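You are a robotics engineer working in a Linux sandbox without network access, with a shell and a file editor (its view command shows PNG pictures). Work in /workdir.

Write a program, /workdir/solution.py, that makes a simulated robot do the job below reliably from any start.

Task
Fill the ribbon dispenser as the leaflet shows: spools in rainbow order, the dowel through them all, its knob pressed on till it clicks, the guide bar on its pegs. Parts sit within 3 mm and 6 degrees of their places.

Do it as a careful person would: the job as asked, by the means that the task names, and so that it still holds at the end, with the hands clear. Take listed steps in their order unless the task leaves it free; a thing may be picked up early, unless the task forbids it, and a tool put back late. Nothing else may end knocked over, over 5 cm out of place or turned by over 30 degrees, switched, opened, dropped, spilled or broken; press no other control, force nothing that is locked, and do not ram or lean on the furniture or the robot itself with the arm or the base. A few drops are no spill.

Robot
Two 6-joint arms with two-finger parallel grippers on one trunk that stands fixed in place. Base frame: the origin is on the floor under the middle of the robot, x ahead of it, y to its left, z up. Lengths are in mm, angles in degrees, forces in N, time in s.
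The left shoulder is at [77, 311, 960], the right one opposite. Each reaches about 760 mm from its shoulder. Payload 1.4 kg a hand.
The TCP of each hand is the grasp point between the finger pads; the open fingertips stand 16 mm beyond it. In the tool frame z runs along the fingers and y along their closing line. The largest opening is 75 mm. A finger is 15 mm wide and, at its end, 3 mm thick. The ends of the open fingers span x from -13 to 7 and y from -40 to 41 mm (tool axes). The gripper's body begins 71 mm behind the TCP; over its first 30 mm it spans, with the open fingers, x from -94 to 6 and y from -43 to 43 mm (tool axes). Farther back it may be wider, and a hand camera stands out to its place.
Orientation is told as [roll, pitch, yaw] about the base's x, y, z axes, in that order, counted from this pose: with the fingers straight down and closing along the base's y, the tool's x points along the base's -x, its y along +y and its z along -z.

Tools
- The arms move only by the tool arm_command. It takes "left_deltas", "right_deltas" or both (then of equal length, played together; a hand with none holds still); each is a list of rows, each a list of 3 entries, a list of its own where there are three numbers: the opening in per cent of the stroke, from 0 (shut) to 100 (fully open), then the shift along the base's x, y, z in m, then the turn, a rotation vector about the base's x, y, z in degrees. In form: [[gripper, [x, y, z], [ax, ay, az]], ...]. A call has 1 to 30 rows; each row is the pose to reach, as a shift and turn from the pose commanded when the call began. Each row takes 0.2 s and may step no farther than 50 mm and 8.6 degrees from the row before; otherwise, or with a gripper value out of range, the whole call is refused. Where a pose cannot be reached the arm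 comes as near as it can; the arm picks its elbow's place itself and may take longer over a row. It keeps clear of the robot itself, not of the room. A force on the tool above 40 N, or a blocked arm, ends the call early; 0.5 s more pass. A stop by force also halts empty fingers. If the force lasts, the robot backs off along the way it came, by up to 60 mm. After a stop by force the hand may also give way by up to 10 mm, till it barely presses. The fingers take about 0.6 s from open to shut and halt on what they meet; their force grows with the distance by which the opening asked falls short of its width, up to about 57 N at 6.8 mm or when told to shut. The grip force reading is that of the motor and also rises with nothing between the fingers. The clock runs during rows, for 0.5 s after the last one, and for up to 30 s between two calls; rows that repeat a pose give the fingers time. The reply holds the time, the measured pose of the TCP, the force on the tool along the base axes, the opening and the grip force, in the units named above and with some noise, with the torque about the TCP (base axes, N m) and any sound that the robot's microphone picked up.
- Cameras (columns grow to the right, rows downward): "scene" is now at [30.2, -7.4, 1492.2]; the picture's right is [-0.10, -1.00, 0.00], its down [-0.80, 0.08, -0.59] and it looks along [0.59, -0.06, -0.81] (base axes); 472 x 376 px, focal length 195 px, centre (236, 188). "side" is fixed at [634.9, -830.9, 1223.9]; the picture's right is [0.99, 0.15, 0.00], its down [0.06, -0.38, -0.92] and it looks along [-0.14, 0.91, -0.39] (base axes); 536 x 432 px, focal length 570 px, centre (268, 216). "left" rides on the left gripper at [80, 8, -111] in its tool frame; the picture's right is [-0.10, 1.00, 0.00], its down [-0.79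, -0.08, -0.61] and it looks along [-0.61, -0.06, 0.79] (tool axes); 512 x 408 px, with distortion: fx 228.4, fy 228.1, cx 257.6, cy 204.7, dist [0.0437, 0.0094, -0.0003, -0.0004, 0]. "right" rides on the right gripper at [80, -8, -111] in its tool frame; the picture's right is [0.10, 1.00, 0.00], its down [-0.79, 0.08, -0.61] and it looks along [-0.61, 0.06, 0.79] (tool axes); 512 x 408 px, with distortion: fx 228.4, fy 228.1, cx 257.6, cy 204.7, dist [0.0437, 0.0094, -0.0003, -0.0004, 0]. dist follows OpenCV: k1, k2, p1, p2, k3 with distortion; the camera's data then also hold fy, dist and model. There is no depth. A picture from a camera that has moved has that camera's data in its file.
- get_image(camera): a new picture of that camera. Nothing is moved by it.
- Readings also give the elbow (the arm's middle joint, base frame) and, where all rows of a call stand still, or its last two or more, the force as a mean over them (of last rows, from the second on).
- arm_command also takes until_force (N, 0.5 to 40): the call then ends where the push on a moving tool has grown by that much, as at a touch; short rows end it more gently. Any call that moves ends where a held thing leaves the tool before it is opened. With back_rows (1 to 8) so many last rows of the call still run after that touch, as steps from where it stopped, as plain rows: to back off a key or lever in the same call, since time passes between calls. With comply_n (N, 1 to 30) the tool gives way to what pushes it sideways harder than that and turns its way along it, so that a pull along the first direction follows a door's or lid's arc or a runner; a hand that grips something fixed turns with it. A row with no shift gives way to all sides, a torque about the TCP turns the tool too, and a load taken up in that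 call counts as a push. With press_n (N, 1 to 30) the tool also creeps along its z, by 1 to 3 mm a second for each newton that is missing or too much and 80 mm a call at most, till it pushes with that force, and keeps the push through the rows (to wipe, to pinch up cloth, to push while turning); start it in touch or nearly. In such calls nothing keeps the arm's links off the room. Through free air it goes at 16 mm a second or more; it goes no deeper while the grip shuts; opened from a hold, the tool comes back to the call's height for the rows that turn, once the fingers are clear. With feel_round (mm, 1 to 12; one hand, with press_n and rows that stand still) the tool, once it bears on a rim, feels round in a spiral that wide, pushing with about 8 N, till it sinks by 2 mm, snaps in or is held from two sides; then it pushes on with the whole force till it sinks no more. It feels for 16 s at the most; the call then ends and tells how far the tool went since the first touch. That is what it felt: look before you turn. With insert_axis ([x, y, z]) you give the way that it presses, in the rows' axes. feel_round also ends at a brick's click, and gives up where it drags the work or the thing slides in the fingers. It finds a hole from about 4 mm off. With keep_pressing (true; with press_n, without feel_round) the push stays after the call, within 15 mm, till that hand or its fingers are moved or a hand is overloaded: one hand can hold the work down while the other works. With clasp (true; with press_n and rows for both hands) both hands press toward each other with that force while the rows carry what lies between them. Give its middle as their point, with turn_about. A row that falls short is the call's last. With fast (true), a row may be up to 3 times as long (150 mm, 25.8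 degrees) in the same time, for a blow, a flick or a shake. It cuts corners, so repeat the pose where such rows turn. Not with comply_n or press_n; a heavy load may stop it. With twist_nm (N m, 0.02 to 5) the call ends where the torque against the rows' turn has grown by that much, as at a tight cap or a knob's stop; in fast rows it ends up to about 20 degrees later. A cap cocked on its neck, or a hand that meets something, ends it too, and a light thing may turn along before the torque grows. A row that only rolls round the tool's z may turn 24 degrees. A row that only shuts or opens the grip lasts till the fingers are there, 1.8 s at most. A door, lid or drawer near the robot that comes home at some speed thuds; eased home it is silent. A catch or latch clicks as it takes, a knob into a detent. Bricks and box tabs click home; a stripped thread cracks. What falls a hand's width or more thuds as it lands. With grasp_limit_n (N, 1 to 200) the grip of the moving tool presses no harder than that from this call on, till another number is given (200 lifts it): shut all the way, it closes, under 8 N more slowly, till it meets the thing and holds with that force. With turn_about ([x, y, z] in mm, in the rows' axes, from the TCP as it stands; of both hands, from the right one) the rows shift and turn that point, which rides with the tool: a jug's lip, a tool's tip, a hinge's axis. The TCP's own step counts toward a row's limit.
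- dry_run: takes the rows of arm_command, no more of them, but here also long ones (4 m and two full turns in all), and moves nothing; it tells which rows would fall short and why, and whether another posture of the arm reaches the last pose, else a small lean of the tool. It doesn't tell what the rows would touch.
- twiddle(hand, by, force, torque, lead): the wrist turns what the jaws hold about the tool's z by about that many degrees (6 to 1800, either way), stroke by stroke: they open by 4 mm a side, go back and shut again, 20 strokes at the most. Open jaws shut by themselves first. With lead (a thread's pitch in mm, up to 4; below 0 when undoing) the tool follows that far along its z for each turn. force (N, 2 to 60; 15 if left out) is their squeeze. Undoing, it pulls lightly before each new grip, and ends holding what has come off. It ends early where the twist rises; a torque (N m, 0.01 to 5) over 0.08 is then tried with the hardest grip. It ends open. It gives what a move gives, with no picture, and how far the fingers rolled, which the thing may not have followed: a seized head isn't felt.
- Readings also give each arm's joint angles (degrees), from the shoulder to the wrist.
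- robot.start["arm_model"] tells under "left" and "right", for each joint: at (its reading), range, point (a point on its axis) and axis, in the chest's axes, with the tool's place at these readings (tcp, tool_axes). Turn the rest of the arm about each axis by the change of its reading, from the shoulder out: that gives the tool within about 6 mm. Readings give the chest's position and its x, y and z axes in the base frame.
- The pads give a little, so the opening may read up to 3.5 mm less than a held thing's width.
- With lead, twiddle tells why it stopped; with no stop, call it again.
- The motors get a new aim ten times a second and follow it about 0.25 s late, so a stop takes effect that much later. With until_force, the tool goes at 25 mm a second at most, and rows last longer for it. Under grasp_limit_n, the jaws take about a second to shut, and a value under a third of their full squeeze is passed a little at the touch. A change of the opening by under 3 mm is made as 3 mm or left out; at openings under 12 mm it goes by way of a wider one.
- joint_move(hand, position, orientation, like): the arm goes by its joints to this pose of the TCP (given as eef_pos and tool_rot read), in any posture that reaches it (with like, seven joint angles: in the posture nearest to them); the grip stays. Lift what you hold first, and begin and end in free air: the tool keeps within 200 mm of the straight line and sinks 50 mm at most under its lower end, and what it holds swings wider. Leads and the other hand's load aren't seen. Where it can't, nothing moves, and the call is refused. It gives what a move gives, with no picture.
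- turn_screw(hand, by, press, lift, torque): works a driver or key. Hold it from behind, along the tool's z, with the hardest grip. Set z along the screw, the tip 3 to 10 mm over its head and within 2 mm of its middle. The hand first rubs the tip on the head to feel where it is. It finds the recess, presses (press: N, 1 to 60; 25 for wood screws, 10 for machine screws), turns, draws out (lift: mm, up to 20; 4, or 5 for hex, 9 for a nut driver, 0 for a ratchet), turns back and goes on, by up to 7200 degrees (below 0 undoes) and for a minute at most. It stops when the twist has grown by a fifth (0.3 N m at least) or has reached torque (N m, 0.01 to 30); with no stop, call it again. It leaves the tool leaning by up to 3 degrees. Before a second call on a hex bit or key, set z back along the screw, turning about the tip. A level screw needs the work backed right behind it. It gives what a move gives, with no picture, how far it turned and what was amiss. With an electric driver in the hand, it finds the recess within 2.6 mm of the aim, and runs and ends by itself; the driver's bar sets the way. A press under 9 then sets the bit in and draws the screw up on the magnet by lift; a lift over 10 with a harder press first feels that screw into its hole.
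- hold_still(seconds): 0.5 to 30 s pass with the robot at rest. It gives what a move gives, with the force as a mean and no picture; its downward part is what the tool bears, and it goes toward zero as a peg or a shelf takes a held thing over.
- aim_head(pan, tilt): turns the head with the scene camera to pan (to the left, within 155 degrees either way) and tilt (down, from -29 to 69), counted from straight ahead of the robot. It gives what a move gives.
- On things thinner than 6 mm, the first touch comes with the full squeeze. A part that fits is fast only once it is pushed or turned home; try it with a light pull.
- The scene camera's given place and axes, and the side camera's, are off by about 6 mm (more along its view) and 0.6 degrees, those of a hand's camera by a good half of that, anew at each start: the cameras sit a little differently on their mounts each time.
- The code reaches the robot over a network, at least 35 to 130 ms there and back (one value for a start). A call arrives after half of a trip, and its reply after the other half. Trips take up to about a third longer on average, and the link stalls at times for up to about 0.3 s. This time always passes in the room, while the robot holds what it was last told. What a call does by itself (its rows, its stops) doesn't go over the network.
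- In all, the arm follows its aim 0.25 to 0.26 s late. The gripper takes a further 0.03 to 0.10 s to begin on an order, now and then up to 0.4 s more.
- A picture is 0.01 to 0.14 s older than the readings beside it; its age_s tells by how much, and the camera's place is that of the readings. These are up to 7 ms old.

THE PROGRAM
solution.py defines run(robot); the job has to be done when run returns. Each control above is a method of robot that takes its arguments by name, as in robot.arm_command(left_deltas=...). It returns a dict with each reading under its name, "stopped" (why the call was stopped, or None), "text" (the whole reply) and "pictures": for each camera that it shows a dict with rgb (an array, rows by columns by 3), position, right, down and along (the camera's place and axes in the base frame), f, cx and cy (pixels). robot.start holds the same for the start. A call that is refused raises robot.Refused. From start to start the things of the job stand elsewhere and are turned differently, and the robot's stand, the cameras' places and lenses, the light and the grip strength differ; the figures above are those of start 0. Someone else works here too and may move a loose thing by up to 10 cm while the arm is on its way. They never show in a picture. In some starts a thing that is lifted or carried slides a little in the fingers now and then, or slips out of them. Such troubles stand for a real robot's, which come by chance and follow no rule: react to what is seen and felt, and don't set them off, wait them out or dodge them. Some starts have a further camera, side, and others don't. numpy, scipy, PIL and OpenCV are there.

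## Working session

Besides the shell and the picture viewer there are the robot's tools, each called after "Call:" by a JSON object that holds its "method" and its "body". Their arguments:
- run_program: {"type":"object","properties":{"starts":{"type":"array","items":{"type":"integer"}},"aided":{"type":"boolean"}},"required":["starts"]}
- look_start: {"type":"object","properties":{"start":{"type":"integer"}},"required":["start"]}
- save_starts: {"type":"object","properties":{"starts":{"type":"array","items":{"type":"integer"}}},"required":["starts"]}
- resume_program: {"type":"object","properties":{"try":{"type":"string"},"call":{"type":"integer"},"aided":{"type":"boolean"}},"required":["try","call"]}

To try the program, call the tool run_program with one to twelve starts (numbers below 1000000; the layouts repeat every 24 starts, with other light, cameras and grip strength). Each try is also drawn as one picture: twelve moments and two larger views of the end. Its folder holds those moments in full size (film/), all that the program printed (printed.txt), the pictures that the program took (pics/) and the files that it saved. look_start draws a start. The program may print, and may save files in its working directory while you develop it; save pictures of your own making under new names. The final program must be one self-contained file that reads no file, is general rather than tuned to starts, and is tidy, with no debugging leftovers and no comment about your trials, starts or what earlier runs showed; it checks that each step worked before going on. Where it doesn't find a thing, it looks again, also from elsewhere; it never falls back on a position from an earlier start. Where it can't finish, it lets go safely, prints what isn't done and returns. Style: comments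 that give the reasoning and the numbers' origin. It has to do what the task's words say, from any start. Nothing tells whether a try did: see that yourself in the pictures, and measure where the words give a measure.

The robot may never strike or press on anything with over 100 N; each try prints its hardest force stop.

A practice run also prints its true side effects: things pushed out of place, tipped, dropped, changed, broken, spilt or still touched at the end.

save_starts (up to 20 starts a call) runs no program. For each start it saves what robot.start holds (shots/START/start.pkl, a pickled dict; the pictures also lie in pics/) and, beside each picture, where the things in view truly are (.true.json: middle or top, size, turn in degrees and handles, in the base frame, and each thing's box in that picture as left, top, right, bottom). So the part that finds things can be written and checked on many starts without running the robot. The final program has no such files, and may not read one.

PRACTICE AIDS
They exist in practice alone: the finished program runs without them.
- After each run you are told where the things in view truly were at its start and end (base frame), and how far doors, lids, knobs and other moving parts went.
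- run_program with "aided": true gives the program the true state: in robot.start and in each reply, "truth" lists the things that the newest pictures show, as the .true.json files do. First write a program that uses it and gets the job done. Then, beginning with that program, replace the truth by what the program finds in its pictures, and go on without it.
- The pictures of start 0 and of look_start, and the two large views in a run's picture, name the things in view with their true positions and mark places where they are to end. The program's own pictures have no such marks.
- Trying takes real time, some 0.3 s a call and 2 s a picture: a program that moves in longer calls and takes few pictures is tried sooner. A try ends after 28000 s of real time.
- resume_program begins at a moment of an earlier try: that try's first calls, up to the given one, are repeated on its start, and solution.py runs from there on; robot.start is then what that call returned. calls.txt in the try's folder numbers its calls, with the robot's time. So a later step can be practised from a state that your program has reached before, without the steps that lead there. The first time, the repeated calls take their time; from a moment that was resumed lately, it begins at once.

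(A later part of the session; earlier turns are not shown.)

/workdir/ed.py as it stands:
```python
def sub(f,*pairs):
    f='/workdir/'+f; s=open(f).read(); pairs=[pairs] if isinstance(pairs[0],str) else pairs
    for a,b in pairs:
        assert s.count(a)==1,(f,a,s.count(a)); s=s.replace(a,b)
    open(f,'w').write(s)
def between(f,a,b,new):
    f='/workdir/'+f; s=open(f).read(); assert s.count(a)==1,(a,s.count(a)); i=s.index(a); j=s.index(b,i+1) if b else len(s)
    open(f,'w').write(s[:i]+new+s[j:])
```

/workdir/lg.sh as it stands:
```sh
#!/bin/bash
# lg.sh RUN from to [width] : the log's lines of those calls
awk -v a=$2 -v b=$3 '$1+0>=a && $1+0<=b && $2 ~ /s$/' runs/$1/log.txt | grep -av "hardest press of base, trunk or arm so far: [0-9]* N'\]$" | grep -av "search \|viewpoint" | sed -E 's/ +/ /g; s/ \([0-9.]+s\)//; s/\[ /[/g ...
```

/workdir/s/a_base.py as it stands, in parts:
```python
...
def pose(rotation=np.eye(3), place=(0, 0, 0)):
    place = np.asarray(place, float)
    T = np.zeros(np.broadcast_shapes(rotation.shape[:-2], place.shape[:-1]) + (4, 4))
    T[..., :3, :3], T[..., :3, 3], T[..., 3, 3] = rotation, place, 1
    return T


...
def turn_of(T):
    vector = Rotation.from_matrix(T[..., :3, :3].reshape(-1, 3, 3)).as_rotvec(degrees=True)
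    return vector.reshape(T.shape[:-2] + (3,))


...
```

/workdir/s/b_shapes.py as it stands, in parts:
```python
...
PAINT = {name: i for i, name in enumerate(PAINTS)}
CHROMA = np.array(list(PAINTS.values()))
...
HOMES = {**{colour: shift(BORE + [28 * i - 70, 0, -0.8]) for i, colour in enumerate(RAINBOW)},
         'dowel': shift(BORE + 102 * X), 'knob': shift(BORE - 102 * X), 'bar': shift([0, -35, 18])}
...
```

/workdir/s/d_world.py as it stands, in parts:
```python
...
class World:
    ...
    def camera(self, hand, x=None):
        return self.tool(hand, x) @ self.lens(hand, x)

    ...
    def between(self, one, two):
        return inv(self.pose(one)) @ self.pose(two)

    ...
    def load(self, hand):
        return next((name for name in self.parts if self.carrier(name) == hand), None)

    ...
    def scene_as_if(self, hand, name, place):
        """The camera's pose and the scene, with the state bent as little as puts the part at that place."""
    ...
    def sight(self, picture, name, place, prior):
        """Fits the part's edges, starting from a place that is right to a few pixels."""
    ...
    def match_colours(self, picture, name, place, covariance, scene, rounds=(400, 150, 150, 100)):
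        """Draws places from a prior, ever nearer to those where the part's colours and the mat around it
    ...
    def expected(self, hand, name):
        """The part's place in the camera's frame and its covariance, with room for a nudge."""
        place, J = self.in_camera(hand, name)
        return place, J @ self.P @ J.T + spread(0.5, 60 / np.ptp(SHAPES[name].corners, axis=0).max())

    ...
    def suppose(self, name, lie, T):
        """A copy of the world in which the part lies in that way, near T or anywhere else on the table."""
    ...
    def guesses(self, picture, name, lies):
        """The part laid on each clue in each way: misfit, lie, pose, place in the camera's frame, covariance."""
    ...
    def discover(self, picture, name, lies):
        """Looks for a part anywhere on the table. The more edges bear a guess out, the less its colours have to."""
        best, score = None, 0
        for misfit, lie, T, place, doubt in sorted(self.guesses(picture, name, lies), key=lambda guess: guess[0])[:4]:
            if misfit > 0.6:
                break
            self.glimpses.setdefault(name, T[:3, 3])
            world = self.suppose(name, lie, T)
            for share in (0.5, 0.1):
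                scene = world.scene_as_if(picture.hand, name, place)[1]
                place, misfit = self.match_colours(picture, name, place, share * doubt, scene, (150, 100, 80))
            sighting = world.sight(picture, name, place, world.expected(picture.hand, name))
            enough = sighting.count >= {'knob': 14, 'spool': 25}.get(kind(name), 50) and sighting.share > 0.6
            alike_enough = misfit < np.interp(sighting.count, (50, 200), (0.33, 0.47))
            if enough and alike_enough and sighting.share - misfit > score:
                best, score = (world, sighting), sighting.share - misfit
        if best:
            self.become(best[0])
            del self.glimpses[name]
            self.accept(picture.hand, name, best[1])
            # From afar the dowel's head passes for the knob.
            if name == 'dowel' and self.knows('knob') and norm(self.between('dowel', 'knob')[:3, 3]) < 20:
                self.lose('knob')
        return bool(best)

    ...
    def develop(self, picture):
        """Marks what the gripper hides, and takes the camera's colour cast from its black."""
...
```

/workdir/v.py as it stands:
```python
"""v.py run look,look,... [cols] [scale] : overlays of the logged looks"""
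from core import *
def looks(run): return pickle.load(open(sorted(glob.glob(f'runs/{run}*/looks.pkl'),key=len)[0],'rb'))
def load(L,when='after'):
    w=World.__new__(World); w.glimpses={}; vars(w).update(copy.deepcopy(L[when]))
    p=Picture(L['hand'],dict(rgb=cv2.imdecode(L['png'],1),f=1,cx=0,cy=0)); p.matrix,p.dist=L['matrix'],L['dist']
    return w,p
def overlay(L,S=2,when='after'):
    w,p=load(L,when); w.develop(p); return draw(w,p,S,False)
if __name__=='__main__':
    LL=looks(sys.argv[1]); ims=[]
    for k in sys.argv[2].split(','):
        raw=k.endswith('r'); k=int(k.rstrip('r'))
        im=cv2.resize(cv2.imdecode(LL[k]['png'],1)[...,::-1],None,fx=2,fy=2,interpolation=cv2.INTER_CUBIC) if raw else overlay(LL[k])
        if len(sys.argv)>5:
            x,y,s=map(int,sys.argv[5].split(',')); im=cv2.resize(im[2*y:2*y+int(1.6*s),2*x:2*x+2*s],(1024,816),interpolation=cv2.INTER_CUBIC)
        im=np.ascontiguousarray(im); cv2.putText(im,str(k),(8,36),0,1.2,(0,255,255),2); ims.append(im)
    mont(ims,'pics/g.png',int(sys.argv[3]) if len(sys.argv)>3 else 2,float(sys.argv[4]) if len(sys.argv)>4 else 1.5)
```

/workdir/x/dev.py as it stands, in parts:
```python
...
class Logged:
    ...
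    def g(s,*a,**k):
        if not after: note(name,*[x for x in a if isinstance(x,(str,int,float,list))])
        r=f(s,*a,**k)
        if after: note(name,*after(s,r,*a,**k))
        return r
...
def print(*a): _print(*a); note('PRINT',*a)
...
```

View /workdir/pics/g.png

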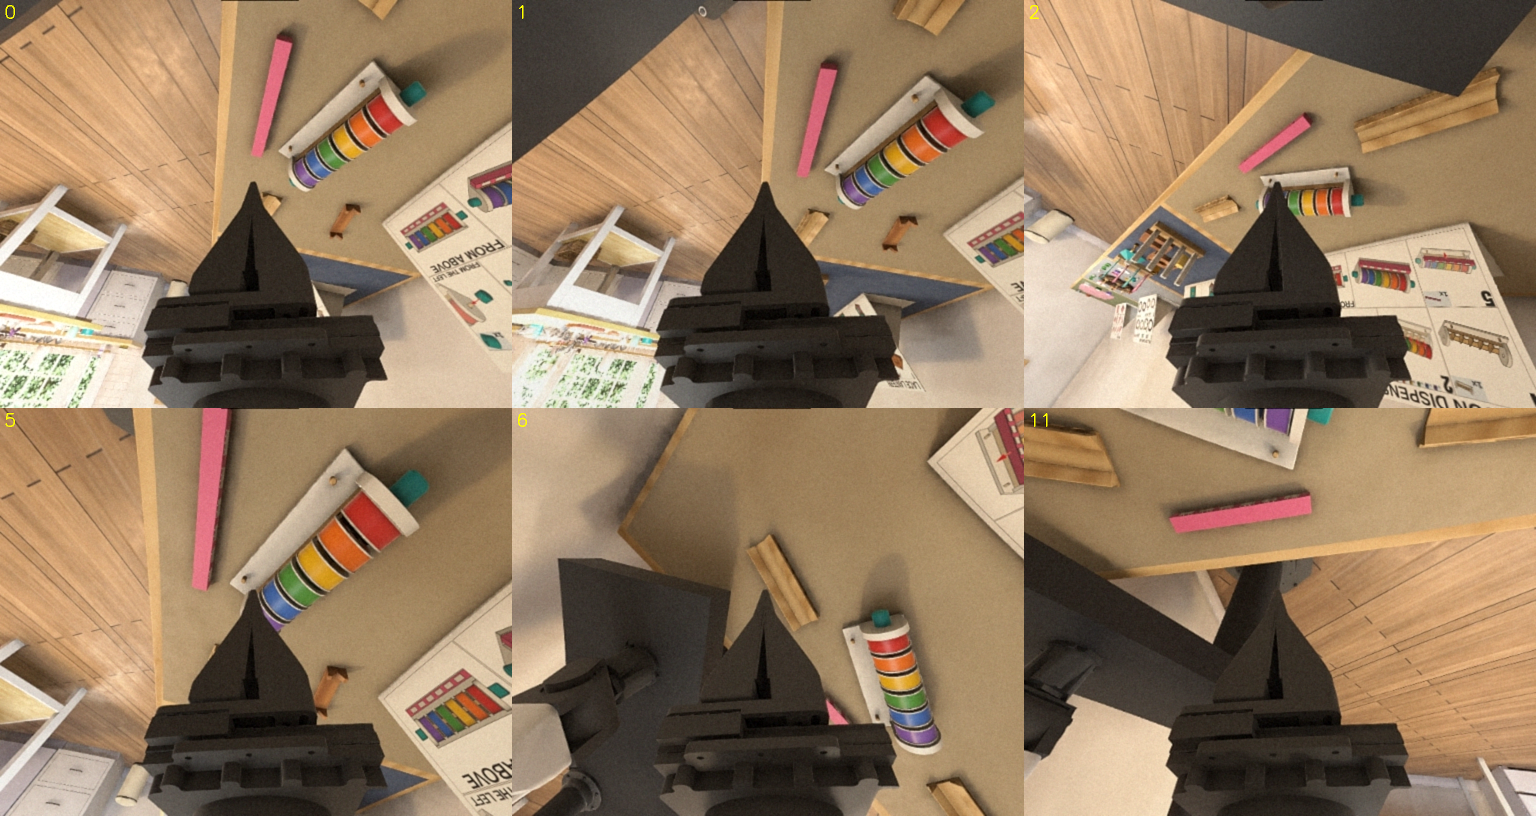

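```bash
cd /workdir; export OMP_NUM_THREADS=1; grep -n "LIES = " -B6 -A12 s/*.py | cut -c1-140; sed -n 225,332p s/d_world.py; cat > /tmp/q.py <<'E'
from v import *
LL=looks('023_start103')
for k in (0,1,2,3,5,11):
    w,p=load(LL[k],'after' if k<11 else 'before'); w.develop(p)
    G=sorted(w.guesses(p,'bar',range(3)),key=lambda g:g[0])[:4]
    print('look',k)
    for misfit,lie,T,place,doubt in G:
        world=w.suppose('bar',lie,T); m0=misfit
        for share in (0.5,0.1):
            scene=world.scene_as_if(p.hand,'bar',place)[1]
            place,misfit=w.match_colours(p,'bar',place,share*doubt,scene,(150,100,80))
        s=world.sight(p,'bar',place,world.expected(p.hand,'bar'))
        print('  lie',lie,'%.2f -> %.2f'%(m0,misfit),'share %.2f count %d'%(s.share,s.count),(w.camera(p.hand)@s.place)[:3,3].round(0),(w.camera(p.hand)@s.place)[:3,2].round(2))
print(LL[0]['truth']['bar'])
E
python3 - < /tmp/q.py
```

```text
s/d_world.py-1-# ---------------------------------------------------------------------------------------- world
s/d_world.py-2-
s/d_world.py-3-# The ways in which a part can lie: a turn from its own frame, its middle's height over the table,
s/d_world.py-4-# how unsure that height and its tilt are, the headings worth trying, and how far each may be off.
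s/d_world.py:5:LIES = {'cradle': [((0, 0, 0), 0, 0.05, 0.02, range(0, 360, 30), 18)],
s/d_world.py-6-        'spool': [((0, 0, 0), 34, 0.7, 0.7, range(0, 180, 30), 18), ((0, 0, 0), 29, 4, 3, range(0, 180, 30), 18),
s/d_world.py-7-                  ((0, 90, 0), 11.1, 2, 3, [0], 0.1)],
s/d_world.py-8-        'bar': [((0, 0, 0), 10, 0.2, 0.2, [0], 3), ((90, 0, 0), 8, 0.5, 0.5, [0, 180], 3),
s/d_world.py-9-                ((180, 0, 0), 10, 0.2, 0.2, [0], 3)],
s/d_world.py-10-        'dowel': [((0, 0, 0), 19, 1.5, 0.5, range(0, 360, 15), 9), ((0, -2, 0), 11, 1.5, 1, range(0, 360, 15), 9)],
s/d_world.py-11-        'knob': [((0, 90, 0), 10, 0.3, 0.2, [0], 0.1), ((0, -90, 0), 10, 0.3, 0.2, [0], 0.1),
s/d_world.py-12-                 ((0, 0, 0), 11, 0.5, 0.2, range(0, 360, 45), 27)]}
s/d_world.py-13-# The knob's lies in finer steps; the first, on its hole, is how it is delivered.
s/d_world.py:14:KNOB_LIES = turn(np.array([90 * Y, -90 * Y, *np.outer(range(0, 360, 20), Z)]))
s/d_world.py-15-# The paint that gives a part away, and the least and most of it (mm2) that one view shows.
s/d_world.py-16-MARKS = {'cradle': ('white', 1200, 22000), 'bar': ('pink', 600, 7000), 'dowel': ('teal', 120, 900),
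s/d_world.py-17-         'knob': ('teal', 120, 900), **{colour: (colour, 250, 3500) for colour in RAINBOW}}
s/d_world.py-18-# An arm's errors, with the spread expected of each. The task gives 2 to 6 degrees for the whole arm
s/d_world.py-19-# and some 3 mm for a camera, more along its view. Sag is in degrees per N m; the slack of a joint
s/d_world.py-20-# follows its last direction ('slack') or its load ('hang'); 'drift' is what is left at one posture.
s/d_world.py-21-ARM_ERRORS = {'offset': [2.5] * 6, 'foot': [5, 5, 5, 0.7, 0.7, 0.01], 'sag': [0.01, 0.08, 0.3, 0.6, 1, 1],
s/d_world.py-22-              'slack': [0.15, 0.05, 0.08, 0.08, 0.1, 0.1], 'hang': [0.01, 0.01, 0.05, 0.15, 0.15, 0.15],
s/d_world.py-23-              'mount': [2, 2, 5, 0.5, 0.5, 0.5], 'drift': [0.08] * 6}
s/d_world.py-24-
s/d_world.py-25-
s/d_world.py-26-def kind(name):
        after, self.x = self.x, before
        return after, (covariance + covariance.T) / 2, surprise

    def fit(self, picture, place, prior, points, targets, normals, width, biases):
        """Moves a pose, within its prior (mean, covariance), till its edge points lie on their targets.
        Each column of `biases` is an error that the edges may share, in pixels."""
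        mean, stiffness = prior[0], np.linalg.inv(prior[1] + 1e-6 * np.eye(6))
        for last in (False, False, False, True):
            offs = [((picture.project(apply(place, points + step)) - targets) * normals).sum(1)
                    for step in (0, *0.01 * np.eye(3))]
            slope = (np.transpose(offs[1:]) - offs[0][:, None]) / 0.01
            rows = np.c_[slope, np.radians(np.cross(points, slope))]
            weight = 1 / (1 + (offs[0] / width) ** 2) / 0.4 ** 2  # an edge is found to 0.4 pixels
            shared = biases.T * weight
            explained = (shared @ rows).T @ np.linalg.solve(shared @ biases + np.eye(len(shared)), shared)
            weighted = rows.T * weight - explained
            information, pull = weighted @ rows, weighted @ offs[0]
            if last:
                return place, information, pull, offs[0]
            force = pull + stiffness @ twist_of(inv(mean) @ place)
            place = place @ twist(-np.linalg.solve(information + stiffness, force))

    def scene_as_if(self, hand, name, place):
        """The camera's pose and the scene, with the state bent as little as puts the part at that place."""
        before = self.x
        self.x = self.learn(hand, name, Sighting(place, 1e4 * np.eye(6), np.zeros(6), 0, 0))[0]
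        camera, scene = self.camera(hand), self.scene()
        self.x = before
        scene[name] = (SHAPES[name], camera @ place)
        return camera, scene

    def probes(self, picture, name, camera, scene):
        """The part's edge points that the picture should show between two different paints: the points,
        their directions, the two paints, and for a silhouette the side on which the part ends."""
        place = inv(camera) @ scene[name][1]
        points, directions = SHAPES[name].outline(inv(place)[:3, 3])
        uv, normal = picture.across(apply(place, points), directions @ place[:3, :3].T)
        # Edges on the table are left out: the shadow there makes a part look larger.
        keep = np.flatnonzero(picture.sees(apply(place, points)) & (apply(scene[name][1], points)[:, 2] > TABLE_Z + 2))
        keep = keep[np.unique(np.c_[uv[keep] // 2, np.abs(normal[keep, 0]) > 0.7], axis=0, return_index=True)[1]]
        points, directions, uv, normal = points[keep], directions[keep], uv[keep], normal[keep]
        if not len(keep):
            return points, directions, keep, keep, keep
        rays = picture.rays(np.vstack([uv + pixels * normal for pixels in (-1.6, -0.4, 0.4, 1.6)])) @ camera[:3, :3].T
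        depth, paint, owner = (values.reshape(4, -1) for values in cast(camera[:3, 3], rays, scene))
        steps = norm(np.diff(CHROMA[paint], axis=0))
        keep = (steps[[0, 2]].max(0) < 0.35 * steps[1]) & (paint != PAINT['black']).all(0)
        keep &= (depth[1:3].min(0) > norm(apply(place, points)) - 4) & (owner[1:3] == name).any(0)
        falls_away = np.trunc(np.clip((depth[2] - depth[1]) / 4, -1, 1))
        outward = np.where(owner[1] != owner[2], np.where(owner[1] == name, 1, -1), falls_away)
        return points[keep], directions[keep], paint[1, keep], paint[2, keep], outward[keep]

    def sight(self, picture, name, place, prior):
        """Fits the part's edges, starting from a place that is right to a few pixels."""
        for reach in (4, 2):
            camera, scene = self.scene_as_if(picture.hand, name, place)
            points, directions, before, after, outward = self.probes(picture, name, camera, scene)
            if len(points) < 10:
                return Sighting(place, np.zeros((6, 6)), np.zeros(6), 0, len(points))
            # A strong colour bleeds into a weak one and a bright part into its ground, by some 0.2 pixels;
            # and the part may be 0.1 mm stouter or slimmer than its model.
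            biases = np.c_[0.2 * np.sign(norm(CHROMA[before]) - norm(CHROMA[after])), 0.15 * outward,
                           0.1 * outward * picture.matrix[0, 0] / apply(place, points)[:, 2]]
            for reach in (reach, reach - 0.5):
                uv, normal = picture.across(apply(place, points), directions @ place[:3, :3].T)
                offset, found = picture.paint_edges(uv, normal, before, after, reach)
                targets = uv + offset[:, None] * normal
                place, information, pull, offs = self.fit(
                    picture, place, prior, points[found], targets[found], normal[found], reach / 3, biases[found])
        return Sighting(place, information, pull, (np.abs(offs) < 0.9).sum() / len(points), len(points))

    def match_colours(self, picture, name, place, covariance, scene, rounds=(400, 150, 150, 100)):
        """Draws places from a prior, ever nearer to those where the part's colours and the mat around it
        fit the picture. Returns the best place and its misfit."""
        camera = scene[name][1] @ inv(place)
        box = picture.project(apply(place, SHAPES[name].corners))
        pitch = max(1.0, np.sqrt(np.prod(np.minimum(np.ptp(box, axis=0), 300) + 12) / 2000))
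        uv = picture.grid(pitch, box.min(0) - 6, box.max(0) + 6)
        if uv.size < 50:
            return place, 1
        rays = picture.rays(uv)
        things = {key: entry for key, entry in scene.items() if key not in SIDE}
        depth, paint, owner = cast(camera[:3, 3], rays @ camera[:3, :3].T, things)
        own = np.isin(owner, [key for key in scene if name in (key, self.carrier(key))])
        brush = np.ones((2 * int(4 / pitch) + 3,) * 2)
        near = cv2.dilate(own.reshape(uv.shape[:2]).astype(np.uint8), brush).ravel() > 0
        if own.sum() < 10:
            return place, 1
        depth = np.where(own, depth, np.median(depth[own]))
        # The lens blurs neighbouring paints into each other, so there the colour is less certain.
        crisp = CHROMA[paint].reshape(*uv.shape[:2], 2)
        mixed, squares = (cv2.GaussianBlur(values, (0, 0), max(1.1 / pitch, 0.5)).reshape(-1, 2)
                          for values in (crisp, crisp ** 2))
        room = 0.4 * np.sqrt(np.abs(squares - mixed ** 2).sum(1))
        groups = [own & (paint == p) for p in np.unique(paint[own])] + [near & ~own]
        groups = [np.flatnonzero(group) for group in groups if group.sum() > 3]
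        picked = np.concatenate([self.random.choice(group, int(np.clip(250 * len(group) / near.sum(), 10, 70)))
                                 for group in groups])
        points = apply(inv(place), rays[picked] * depth[picked, None])
        root, best, width = np.linalg.cholesky(covariance + 1e-6 * np.eye(6)), np.zeros((1, 6)), 1.2
        for count in rounds:
            parents = best[self.random.integers(len(best), size=count)]
            draws = np.vstack([best, parents + width * self.random.normal(size=(count, 6))])
            pixels = picture.project(apply(place @ twist(draws @ root.T), points))
            misfit = picture.misfit(pixels, mixed[picked], room[picked]).mean(1)
            order = np.argsort(misfit + 0.002 * norm(draws) ** 2)
            best, width = draws[order[:6]], width / 2.7
        return place @ twist(root @ best[0]), misfit[order[0]]
look 0
  lie 1 0.51 -> 0.48 share 0.92 count 126 [355. 265. 748.] [0.54 0.84 0.  ]
  lie 0 0.51 -> 0.52 share 0.27 count 26 [570. 635. 750.] [ 0. -0.  1.]
  lie 1 0.53 -> 0.49 share 0.84 count 136 [355. 265. 748.] [-0.54 -0.84 -0.  ]
  lie 1 0.53 -> 0.48 share 0.94 count 128 [354. 265. 748.] [0.54 0.84 0.  ]
look 1
  lie 1 0.48 -> 0.47 share 0.97 count 65 [354. 265. 748.] [0.54 0.84 0.  ]
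  lie 1 0.51 -> 0.44 share 0.71 count 107 [354. 265. 748.] [-0.54 -0.84 -0.  ]
  lie 1 0.52 -> 0.44 share 0.99 count 68 [354. 265. 748.] [0.54 0.84 0.  ]
  lie 0 0.53 -> 0.53 share 0.36 count 165 [352. 268. 750.] [ 0. -0.  1.]
look 2
  lie 1 0.38 -> 0.34 share 0.98 count 50 [355. 265. 748.] [ 0.54  0.84 -0.  ]
  lie 0 0.42 -> 0.44 share 0.29 count 104 [354. 267. 750.] [ 0. -0.  1.]
  lie 1 0.42 -> 0.35 share 0.98 count 50 [355. 265. 748.] [ 0.54  0.84 -0.  ]
  lie 1 0.42 -> 0.40 share 0.83 count 69 [356. 265. 748.] [-0.54 -0.84 -0.  ]
look 3
  lie 1 0.47 -> 0.44 share 0.77 count 131 [355. 264. 748.] [-0.54 -0.84 -0.01]
  lie 0 0.48 -> 0.42 share 0.00 count 2 [538. 570. 751.] [-0.  0.  1.]
  lie 1 0.49 -> 0.44 share 0.84 count 135 [355. 265. 748.] [-0.54 -0.84 -0.01]
  lie 1 0.50 -> 0.47 share 0.90 count 105 [355. 264. 748.] [0.54 0.84 0.  ]
look 5
  lie 1 0.55 -> 0.55 share 0.89 count 63 [334. 278. 748.] [-0.54 -0.84  0.  ]
  lie 1 0.56 -> 0.50 share 0.99 count 68 [354. 265. 748.] [-0.54 -0.84 -0.  ]
  lie 1 0.58 -> 0.47 share 0.81 count 112 [354. 264. 748.] [0.54 0.84 0.  ]
  lie 1 0.61 -> 0.57 share 0.82 count 109 [354. 264. 748.] [0.54 0.84 0.  ]
look 11
  lie 1 0.39 -> 0.33 share 0.99 count 82 [352. 264. 748.] [-0.54 -0.84  0.  ]
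  lie 1 0.42 -> 0.37 share 0.99 count 82 [352. 264. 748.] [-0.54 -0.84  0.  ]
  lie 1 0.43 -> 0.35 share 0.88 count 117 [352. 264. 748.] [ 0.54  0.84 -0.  ]
  lie 1 0.43 -> 0.39 share 0.89 count 115 [352. 264. 748.] [ 0.54  0.84 -0.  ]
{'name': 'guide bar', 'centre': [357.0, 258.0, 748.0], 'size': [184.0, 16.0, 20.0], 'yaw': -34.0, 'tilt': 90, 'foot_top_z': [740.0, 756.0]}
```

```bash
cd /workdir; export OMP_NUM_THREADS=1; cat s/c_picture.py | sed -n 1,20p; sed -n 60,131p s/c_picture.py; grep -n "PAINTS\|CHROMA =\|'pink'" s/b_shapes.py | cut -c1-160; cat find.py; cat > /tmp/q.py <<'E'
from v import *
LL=looks('023_start103')
for k,px in ((0,(272,95)),(1,(305,125)),(2,(250,143)),(5,(210,80)),(11,(215,103))):
    w,p=load(LL[k],'after'); w.develop(p)
    print(k,[ (n,getattr(p,n)[px[1],px[0]].round(2)) for n in ('rgb','chroma','light') if hasattr(p,n)])
print({n:CHROMA[i].round(2) for n,i in PAINT.items()})
E
python3 - < /tmp/q.py
```

```text
# ------------------------------------------------------------------------------------- pictures

GRIPPER_TINT = np.array([1.06, 1, 0.935])  # the colours are balanced so that the gripper's black has this tint


def chroma(rgb):
    total = rgb.sum(-1) + 12
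    red, green, blue = np.moveaxis(rgb, -1, 0)
    return np.stack([(red - blue) / total, (2 * green - red - blue) / total], -1)


def unlike(seen, expected, room=0):
    """Below 1 where a chroma may be the expected one. Shade and gloss pale a colour, but hardly turn its hue."""
    colour, off = expected - CHROMA[PAINT['black']], seen - expected
    paler = (off * unit(colour)).sum(-1) ** 2
    hue = (off ** 2).sum(-1) - paler
    return paler / (0.042 + 0.33 * norm(colour) + room) ** 2 + hue / (0.042 + 0.09 * norm(colour) + room) ** 2


def sample(image, uv):
    def grid(self, pitch, low=(0, 0), high=(np.inf, np.inf)):
        spans = [np.arange(a, b, pitch) for a, b in zip(np.maximum(low, 0), np.minimum(high, self.size))]
        return np.stack(np.meshgrid(*spans), -1)

    def balance(self, gains, black, inner, outer):
        """Sets the colours, and the brightness in units of the gripper's. Blind are the picture's frame, the
        gripper's model (inner), and whatever is black near it (outer), each with its blurred edge."""
        self.rgb *= gains
        soft = cv2.GaussianBlur(self.rgb, (0, 0), 0.7)
        self.chroma, self.light = chroma(soft), soft.mean(-1) / np.float32(black)
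        black = outer & (self.light < 1.6) & (norm(self.chroma - CHROMA[PAINT['black']]) < 0.05)
        blind = inner | cv2.morphologyEx(black.astype(np.uint8), cv2.MORPH_OPEN, np.ones((5, 5)))
        blind[:2] = blind[-2:] = blind[:, :2] = blind[:, -2:] = 1
        self.blind = cv2.dilate(blind, np.ones((5, 5))).astype(np.float32)

    def sees(self, points):
        return (sample(self.blind, self.project(points)) == 0) & (points[..., 2] > 40)

    def across(self, points, directions):
        """The pixels of edge points, and the unit vectors across the edges there."""
        uv = self.project(points)
        along = unit(self.project(points + 0.1 * directions) - uv)
        return uv, np.c_[along[:, 1], -along[:, 0]]

    def profiles(self, uv, normal, reach):
        steps = np.arange(-reach - 2, reach + 2.01, 0.5)
        line, along = uv[:, None] + steps[:, None] * normal[:, None], normal[:, None, ::-1] * [1, -1]
        return steps[4:-4], np.mean([sample(self.rgb, line + aside * along) for aside in (-0.8, 0, 0.8)], 0)

    def best_edges(self, offsets, profiles, score, reach):
        """The best score in each row, with a liking for the near ones; and whether it is an edge at all."""
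        best = (np.minimum(score, 1 + 0.1 * score) * np.exp(-0.5 * (offsets / (reach + 0.5)) ** 2)).argmax(1)
        rows = np.arange(len(best))
        found = (score[rows, best] > 0.25) & (best > 0) & (best < len(offsets) - 1)
        return offsets[best] + steepest(profiles[rows[:, None], best[:, None] + np.arange(9)]), found

    def paint_edges(self, uv, normal, before, after, reach):
        """How far along each normal the one paint gives way to the other.

        The search goes by chroma, so that shadows' edges don't count; only holes are told by darkness."""
        offsets, rgb = self.profiles(uv, normal, reach)
        seen = np.concatenate([chroma(rgb), 0.12 * np.log(rgb.mean(-1, keepdims=True) + 10)], -1)
        brighter = 1.0 * (before == PAINT['hole']) - (after == PAINT['hole'])
        change = np.c_[CHROMA[after] - CHROMA[before], 0.07 * brighter]
        size = norm(change)[:, None]
        score = ((seen[:, 6:-2] - seen[:, 2:-6]) * change[:, None]).sum(-1) / size ** 2
        for paint, near, far in ((before, seen[:, 1:-7], seen[:, :-8]), (after, seen[:, 7:-1], seen[:, 8:])):
            score *= np.exp(-0.35 * unlike((near + far)[..., :2] / 2, CHROMA[paint, None], 0.15 * size))
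        return self.best_edges(offsets, rgb, score, reach)

    def finger_edges(self, uv, normal, reach):
        """How far along each normal the black of a finger ends."""
        offsets, rgb = self.profiles(uv, normal, reach)
        light = np.log(rgb.mean(-1) + 8)
        even = np.abs(light[:, 1:-7] - light[:, :1]) < 0.3
        return self.best_edges(offsets, rgb, 1.5 * (light[:, 6:-2] - light[:, 2:-6]) * even, reach)

    def misfit(self, uv, expected, room):
        """0 where a pixel has the expected chroma, up to 1 where it has not, and a half where it can't tell."""
        seen, hidden = np.split(sample(np.dstack([self.chroma, self.blind]), uv), [2], -1)
        return np.where(hidden[..., 0] > 0, 0.5, np.minimum(unlike(seen, expected, room), 1))

    def patches(self, paint):
        """The pixels of each patch of a paint."""
        mask = (unlike(self.chroma, CHROMA[PAINT[paint]]) < (0.7 if paint == 'white' else 1.2)) & (self.blind == 0)
        mask &= self.light > (1.7 if paint == 'white' else 0.5)
        mask = cv2.morphologyEx(mask.astype(np.uint8), cv2.MORPH_OPEN, np.ones((2, 2)))
        mask = cv2.morphologyEx(mask, cv2.MORPH_CLOSE, np.ones((7, 7)))
        count, labels, stats, _ = cv2.connectedComponentsWithStats(mask)
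        return [np.argwhere(labels == i)[:, ::-1] for i in range(1, count) if stats[i, cv2.CC_STAT_AREA] >= 20]


5:PAINTS = {'table': (0.1, 0.025), 'white': (0.035, 0), 'paper': (0, 0.005), 'hole': (0.04, 0), 'black': (0.04, 0),
7:          'pink': (0.19, -0.275), 'red': (0.38, -0.32), 'orange': (0.41, -0.1), 'yellow': (0.37, 0.175),
9:PAINT = {name: i for i, name in enumerate(PAINTS)}
10:CHROMA = np.array(list(PAINTS.values()))
186:    shape = Shape().box('pink', (-92, 92), (-8, 8), (-10, 10))
"""find.py kind[,kind] [count] : forgets a part and looks for it"""
from v import *
C=pickle.load(open('/tmp/find.pkl','rb'))
for k in sys.argv[1].split(','):
    res=[]; t0=time.time()
    for run,i,n,L in C[k][:int(sys.argv[2]) if len(sys.argv)>2 else 99]:
        w,p=load(L); w.develop(p); T=w.pose(n); m=middle(w,n)
        w.put(n,'table',moved(T,[70,60,0]),spread(30,30)); w.misses[n]=2
        if w.discover(p,n,range(len(LIES[k]))):
            e=norm(middle(w,n)-m); a=angle(w.pose(n)[:3,2],T[:3,2]) if k in('bar','cradle') else angle(w.pose(n)[:3,0]*np.sign(w.pose(n)[:3,0]@T[:3,0]),T[:3,0]); res.append('ok' if e<8 and a<20 else 'WRONG')
            if res[-1]!='ok': print(run[5:],i,n,'wrong by',round(e),round(a))
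        else: res.append('miss'); print(run[5:],i,n,'missed') if os.environ.get('V') else 0
    print(k,{r:res.count(r) for r in set(res)},'%.1fs each'%((time.time()-t0)/len(res)),flush=True)
0 [('rgb', array([202.  , 106.89, 144.9 ], dtype=float32)), ('chroma', array([ 0.12, -0.28], dtype=float32)), ('light', np.float32(3.66))]
1 [('rgb', array([193.09, 105.88, 142.58], dtype=float32)), ('chroma', array([ 0.12, -0.28], dtype=float32)), ('light', np.float32(3.71))]
2 [('rgb', array([205.79, 105.86, 143.58], dtype=float32)), ('chroma', array([ 0.13, -0.29], dtype=float32)), ('light', np.float32(3.51))]
5 [('rgb', array([198.42, 111.89, 147.21], dtype=float32)), ('chroma', array([ 0.11, -0.26], dtype=float32)), ('light', np.float32(3.69))]
11 [('rgb', array([205.52, 101.87, 142.69], dtype=float32)), ('chroma', array([ 0.14, -0.31], dtype=float32)), ('light', np.float32(3.36))]
{'table': array([0.1 , 0.02]), 'white': array([0.04, 0.  ]), 'paper': array([0., 0.]), 'hole': array([0.04, 0.  ]), 'black': array([0.04, 0.  ]), 'wood': array([0.2 , 0.02]), 'teak': array([ 0.26, -0.03]), 'beech': array([0.18, 0.04]), 'teal': array([-0.23,  0.24]), 'pink': array([ 0.19, -0.28]), 'red': array([ 0.38, -0.32]), 'orange': array([ 0.41, -0.1 ]), 'yellow': array([0.37, 0.18]), 'green': array([0.07, 0.38]), 'blue': array([-0.28, -0.1 ]), 'purple': array([-0.08, -0.24])}
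```

```bash
cd /workdir; export OMP_NUM_THREADS=1; cat > /tmp/q.py <<'E'
from ed import *
sub('s/d_world.py',
 ('''            alike_enough = misfit < np.interp(sighting.count, (50, 200), (0.33, 0.47))
            if enough and alike_enough and sighting.share - misfit > score:
''','''            credit = 0.6 * max(sighting.share - 0.75, 0) * (sighting.count >= 50)
            plausible = misfit < np.interp(sighting.count, (50, 200), (0.33, 0.47)) + credit
            if enough and plausible and sighting.share - misfit > score:
'''))
E
python3 - < /tmp/q.py; (timeout 550 python3 find.py bar,dowel > /tmp/f1.txt 2>&1 &); timeout 550 python3 find.py cradle,spool,knob; sleep 10; cat /tmp/f1.txt
```

```text
cradle {'ok': 18, 'miss': 6} 3.6s each
spool {'ok': 57, 'miss': 3} 1.8s each
021_start75 69 knob wrong by 1 89
021_start75 70 knob wrong by 1 89
022_start105 16 knob wrong by 2 90
knob {'WRONG': 3, 'ok': 54, 'miss': 3} 1.1s each
bar {'ok': 58, 'miss': 2} 1.7s each
021_start75 13 dowel wrong by 11 2
dowel {'ok': 25, 'WRONG': 1, 'miss': 1} 2.5s each
```

```bash
cd /workdir; grep -a "PRINT" runs/022_start108/log.txt | cut -c1-150; n=$(grep -a "did not find its pegs" runs/022_start108/log.txt | head -1 | awk '{print $1}'); ./lg.sh 022_start108 $((n-62)) $((n+30)) 150 | grep -av "slide\|look#"
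```

```text
173   409s PRINT dowel [0.9 0. ] at 409s
175   418s PRINT knob: the left hand was stopped (row 6 (row 6: the arm would meet the other arm; short by 8.0 mm and 4.0 degrees))
219   531s PRINT knob [0. 0.] at 531s
277   695s PRINT bar: the bar did not find its pegs
293   732s PRINT bar [0.4 1. ] at 732s
295   741s PRINT The dispenser is filled.
216 526s let_go right 30.9
217 528s set_grip r 30.9 -> 30.6
219 531s CHECKPOINT knob
219 531s PRINT knob [0. 0.] at 531s
219 531s fetch bar
219 531s park right
220 538s close_on left bar 16 0
220 538s approach left bar
227 554s set_grip l 0 -> 15.1
228 557s seat_for bar held [-43.2 0. 11. ] axis [1. -0. 0.] seat [0. -35. 18.]
228 557s approach left cradle
236 577s watch bar out -3.3 org [1.9 15.4] tip [1.7 14.9] sd [0.45 0.31 0.34] cradle [477.7 93.6] TRUE [-1. 0.8 16. ]
238 577s watch bar out 5.3 org [-11.2 15.8] tip [-10.1 15.4] sd [0.52 0.31 0.27] cradle [488.4 104.5] TRUE [-1. 0.8 16. ]
240 577s watch bar out 5.7 org [-11.6 15.7] tip [-10.3 15.3] sd [0.41 0.28 0.27] cradle [488.7 104.6] TRUE [-1. 0.8 16. ]
243 598s hook l bar at [-0.2 0.9 10.7] TRUE [-8.3 6.2 11. ]
244 602s hang_bar l bar at [-0.3 0.1 10.6] TRUE [-7.3 5.9 11. ]
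246 602s watch bar out -3.2 org [-0.6 10.8] tip [-1.1 10.6] sd [0.65 0.65 0.4 ] cradle [490.4 102.7] TRUE [-7.3 5.9 11. ]
249 616s hook l bar at [0.8 1.2 10.9] TRUE [-3.4 6.9 11. ]
250 621s hang_bar l bar at [0.1 0.7 11. ] TRUE [-3.4 6.9 11. ]
252 621s watch bar out -2.0 org [5.1 14.9] tip [5.9 14.8] sd [0.97 0.34 1.09] cradle [489.6 101.6] TRUE [-3.4 6.9 11. ]
255 635s hook l bar at [3.7 3. 11.1] TRUE [3.3 2.9 11. ]
256 639s hang_bar l bar at [3.8 1.4 11.1] TRUE [3. 1.9 11. ]
259 643s watch bar out 2.3 org [1.9 11.5] tip [1.3 11.4] sd [0.24 0.25 0.3 ] cradle [488.4 97.6] TRUE [3. 1.9 11. ]
262 655s hook l bar at [-1.7 2.5 10.9] TRUE [-1.1 2. 11. ]
263 659s hang_bar l bar at [-1.8 1.1 10.7] TRUE [-1.4 1.1 11. ]
265 659s watch bar out -1.8 org [1.2 11.3] tip [1.1 11.1] sd [0.21 0.24 0.28] cradle [488.3 97.6] TRUE [-1.4 1.1 11. ]
268 673s hook l bar at [5. 1.9 10.8] TRUE [5.2 2.3 11. ]
269 677s hang_bar l bar at [4.4 1.4 11.2] TRUE [4. 1.6 11. ]
271 677s watch bar out 4.2 org [1.7 11.5] tip [1.9 11.4] sd [0.2 0.23 0.27] cradle [488.4 97.7] TRUE [4. 1.6 11. ]
274 690s hook l bar at [-4.1 2.3 11. ] TRUE [-4. 2.9 11. ]
275 695s hang_bar l bar at [-3.7 1.2 11.1] TRUE [-4.3 1.9 11. ]
277 695s watch bar out -4.4 org [1.6 11.4] tip [2. 11.1] sd [0.2 0.24 0.27] cradle [488.5 97.2] TRUE [-4.3 1.9 11. ]
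277 695s PRINT bar: the bar did not find its pegs
277 695s seat_for bar held [-43. -0.1 10.2] axis [1. 0.01 0.02] seat [0. -35. 18.]
277 695s approach left cradle
283 706s watch bar out 0.2 org [1.4 16.9] tip [1.1 16.9] sd [0.19 0.21 0.26] cradle [488.2 96.9] TRUE [0.8 1.5 16. ]
286 718s hook l bar at [-1. 2.1 3.9] TRUE [0.5 0.5 4. ]
287 723s hang_bar l bar at [-0. 1.8 4.3] TRUE [-0.4 0.8 3. ]
289 723s watch bar out -0.2 org [0.1 3.9] tip [-0.2 3.6] sd [0.2 0.24 0.27] cradle [489.8 97.2] TRUE [-0.4 0.8 4. ]
290 729s let_go left 24.1
291 730s set_grip l 24.1 -> 24.1
293 732s CHECKPOINT bar
293 732s PRINT bar [0.4 1. ] at 732s
293 732s park left
294 737s park right
295 741s park left
295 741s park right
295 741s PRINT The dispenser is filled.
295 741s CHECKPOINT end
```

```bash
cd /workdir; export OMP_NUM_THREADS=1; awk '$1>=229 && $1<=259' runs/022_start108/log.txt | grep -a "look#\|viewpoint" | cut -c1-200 | sed -E 's/ +/ /g'; awk '$1>=168 && $1<=182' runs/022_start108/log.txt | cut -c1-170 | sed -E 's/ +/ /g' | grep -av "hardest press"
```

```text
230 560s look#73 l ('cradle',) cra 0.82/28, red 0.77/48, ora 0.90/59, yel 0.65/40, gre 0.71/21, bar 0.98/130, kno 0.97/38 (3.6s)
232 564s look#74 l ('bar',) cra 0.95/38, red 0.69/42, ora 0.79/48, yel 0.64/22, bar 0.98/130, kno 0.94/36 (4.0s)
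232 564s viewpoint r worth 0.70 moves 156 eye [210.64 -30.2 149.59]
234 570s look#75 r ('cradle', 'bar') MISS cradle MISS bar m:cradle1 (14.1s)
234 570s viewpoint r worth 0.85 moves 27 eye [211.75 -25.13 158.21]
236 577s look#76 r ('cradle', 'bar') cra 0.95/77 !67, gre 0.68/38 !16, blu 0.87/38, pur 1.00/24, bar 0.90/175, dow 0.98/45 (5.5s)
237 577s look#77 l ('bar',) cra 0.97/29 !20, red 0.69/42, ora 0.71/35, yel 0.65/23, bar 0.98/132, kno 0.92/38 (3.6s)
237 577s viewpoint r worth 1.33 moves 0 eye [209.83 -23.64 164.33]
238 577s look#78 r ('cradle', 'bar') cra 0.65/54, gre 0.73/30 !55, blu 0.97/32 !31, pur 0.96/24 !17, dow 0.93/44 !16 MISS bar (4.4s)
239 577s look#79 l ('bar',) bar 0.98/133 m:cradle1 (8.2s)
239 577s viewpoint r worth 1.15 moves 0 eye [212.6 -25.45 164.04]
240 577s look#80 r ('cradle', 'bar') cra 0.71/48, gre 0.67/33, blu 0.89/35, pur 0.96/26, dow 0.95/41 MISS bar (3.8s)
242 589s look#81 l ('bar',) bar 0.95/119 m:cradle1 (3.6s)
245 602s look#82 l ('bar',) cra 0.93/70 !23, red 0.63/38, ora 0.73/30, bar 0.91/127, kno 0.97/38 (0.9s)
245 602s viewpoint r worth 1.32 moves 0 eye [213.65 -29.45 165.08]
246 602s look#83 r ('cradle', 'bar') cra 0.87/47, gre 0.77/31, blu 1.00/31, pur 1.00/27, dow 1.00/46 MISS bar (5.3s)
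248 608s look#84 l ('bar',) bar 0.94/129 m:cradle1 (8.2s)
251 621s look#85 l ('bar',) cra 0.92/59, red 0.73/37, ora 0.76/29, bar 0.88/126 !24, kno 1.00/39 (4.5s)
251 621s viewpoint r worth 0.99 moves 0 eye [212.38 -30.77 164.42]
252 621s look#86 r ('cradle', 'bar') cra 0.96/78 !93, gre 0.71/31, blu 0.84/32, pur 0.93/27, bar 0.67/126 !82, dow 1.00/44 (6.9s)
254 627s look#87 l ('bar',) cra 0.84/44 !56, red 0.66/38, ora 0.74/35, bar 0.97/121 !27, kno 0.97/38 (3.3s)
257 639s look#88 l ('bar',) cra 0.94/31, red 0.68/47, ora 0.83/47, yel 0.57/21, bar 0.94/126, kno 0.97/38 (3.6s)
257 639s viewpoint r worth 0.75 moves 10 eye [260.63 -33.51 191.45]
259 643s look#89 r ('cradle', 'bar') cra 0.93/67 !16, gre 0.61/28, blu 0.85/33, pur 1.00/25, bar 0.74/128, dow 1.00/43 (2.6s)
168 399s look#53 l ('cradle', 'dowel') cra 0.88/141, red 0.88/32, ora 0.84/92, yel 0.78/92, gre 0.86/70, blu 0.93/56, pur 1.00/33, bar 0.99/137 MISS dowel (5.4s)
168 399s watch dowel out 5.1 org [ 0.8 -0.6] tip [ 0.8 -0.6] sd [0.68 0.62 0.64] cradle [476.8 90.7] TRUE [ 3.6 0.3 -0.2]
169 404s slide r err [ 0.8 -2.2 -0.7] 0.3° F [-0.9 -2. 0. ]
169 404s viewpoint l worth 1.22 moves 0 eye [ 1.98 -223.29 239.81]
170 404s look#54 l ('cradle', 'dowel') cra 0.87/147, red 0.81/31, ora 0.91/88, yel 0.75/97, gre 0.86/76, blu 0.91/55, pur 0.94/34, bar 0.99/135 MISS dowel (5.0s)
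170 404s watch dowel out 1.6 org [ 0.3 -0.8] tip [ 0.3 -0.8] sd [0.72 0.6 0.61] cradle [476.9 91. ] TRUE [ 0.5 0.2 -0.2]
170 404s let_go right 30.9
171 407s set_grip r 30.9 -> 30.6
173 409s look#55 r ('dowel',) cra 0.94/106, gre 0.93/55, blu 0.80/96, pur 0.84/82, bar 0.97/184, dow 0.86/21 (4.9s)
173 409s CHECKPOINT dowel
173 409s PRINT dowel [0.9 0. ] at 409s
173 409s search ['cradle']
173 409s search ['knob']
173 409s fetch knob ['left']
173 409s search ['knob']
173 409s inspect knob
173 409s viewpoint l worth 5.07 moves 81 eye [ 15.61 -15.32 218.07]
173 409s viewpoint r worth 3.10 moves 217 eye [295.53 47.15 451.9 ]
174 416s REPLY ['left hand out of reach, approached as far as the arm can: row 6 (row 6: the arm would meet the other arm; short by 8.0 mm and 4.0 degrees)']
175 418s PRINT knob: the left hand was stopped (row 6 (row 6: the arm would meet the other arm; short by 8.0 mm and 4.0 degrees))
175 418s search ['cradle']
175 418s search ['knob']
175 418s fetch knob ['left']
175 418s search ['knob']
175 418s inspect knob
175 418s viewpoint l worth 5.08 moves 78 eye [ 14.83 16.62 223.99]
175 418s viewpoint r worth 2.31 moves 25 eye [350.48 30.59 436.16]
180 436s look#56 l ('knob',) kno 1.00/16 (1.0s)
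180 436s park right
181 444s close_on left knob 22 0
181 444s approach left knob
```

```bash
cd /workdir; export OMP_NUM_THREADS=1; python3 v.py 022_start108 74,75,76,78 2 0.7 && echo ok; cat > /tmp/q.py <<'E'
from v import *
LL=looks('022_start108')
for k in (73,74,75,76,77,78):
    L=LL[k]; t=L['truth']['cradle']
    for when in ('before','after'):
        w,p=load(L,when)
        print(k,L['hand'],when,'cradle',w.pose('cradle')[:3,3].round(1),'%.1f'%turn_of(w.pose('cradle'))[2],'true',t['centre'],t['yaw'],'bar-in-cradle',(w.between('cradle','bar')-HOMES['bar'])[:3,3].round(1),'sd cam',np.sqrt(np.diag(w.expected(L['hand'],'cradle')[1])).round(1),'cam',w.camera(L['hand'])[:3,3].round(0))
E
python3 - < /tmp/q.py
```

```text
ok
73 left before cradle [478.2  96.5 740. ] -74.9 true [482.0, 109.0, 773.0] -73.0 bar-in-cradle [ 1.8  1.5 61.4] sd cam [1.  1.  0.9 0.4 0.3 0.4] cam [421. 210. 945.]
73 left after cradle [478.1  96.4 740. ] -74.9 true [482.0, 109.0, 773.0] -73.0 bar-in-cradle [ 1.2  2.2 60.9] sd cam [0.5 0.5 0.6 0.3 0.3 0.3] cam [421. 210. 945.]
74 left before cradle [478.1  96.4 740. ] -74.9 true [482.0, 109.0, 773.0] -73.0 bar-in-cradle [-0.2  1.6 16.5] sd cam [0.7 0.7 0.7 0.3 0.3 0.3] cam [420. 211. 900.]
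74 left after cradle [478.1  96.4 740. ] -74.9 true [482.0, 109.0, 773.0] -73.0 bar-in-cradle [-0.4  1.7 16.3] sd cam [0.5 0.5 0.6 0.3 0.3 0.3] cam [420. 211. 900.]
75 right before cradle [478.1  96.4 740. ] -74.9 true [482.0, 109.0, 773.0] -73.0 bar-in-cradle [-0.7  1.5 15.6] sd cam [1.  1.  1.2 0.4 0.4 0.3] cam [ 489. -126.  947.]
75 right after cradle [478.1  96.4 740. ] -74.9 true [482.0, 109.0, 773.0] -73.0 bar-in-cradle [-0.7  1.5 15.6] sd cam [1.  1.  1.2 0.4 0.4 0.4] cam [ 489. -126.  947.]
76 right before cradle [478.1  96.4 740. ] -74.9 true [482.0, 109.0, 773.0] -73.0 bar-in-cradle [-0.8  1.4 15.4] sd cam [1.  1.  1.2 0.4 0.3 0.4] cam [ 493. -123.  956.]
76 right after cradle [477.7  93.6 740. ] -74.7 true [482.0, 109.0, 773.0] -73.0 bar-in-cradle [-3.3  1.9 15.4] sd cam [0.6 0.5 0.6 0.4 0.3 0.3] cam [ 493. -123.  961.]
77 left before cradle [477.7  93.6 740. ] -74.7 true [482.0, 109.0, 773.0] -73.0 bar-in-cradle [-3.3  1.9 15.4] sd cam [0.7 0.6 0.6 0.3 0.3 0.3] cam [420. 211. 899.]
77 left after cradle [478.1  95.3 740. ] -74.8 true [482.0, 109.0, 773.0] -73.0 bar-in-cradle [-1.8  1.1 15.9] sd cam [0.5 0.5 0.5 0.3 0.3 0.3] cam [420. 211. 900.]
78 right before cradle [478.1  95.3 740. ] -74.8 true [482.0, 109.0, 773.0] -73.0 bar-in-cradle [-1.8  1.1 15.9] sd cam [0.6 0.5 0.6 0.4 0.3 0.3] cam [ 492. -122.  962.]
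78 right after cradle [488.4 104.5 740. ] -75.7 true [482.0, 109.0, 773.0] -73.0 bar-in-cradle [  5.3 -11.2  15.8] sd cam [0.6 0.8 0.6 0.3 0.3 0.5] cam [ 492. -122.  961.]
```

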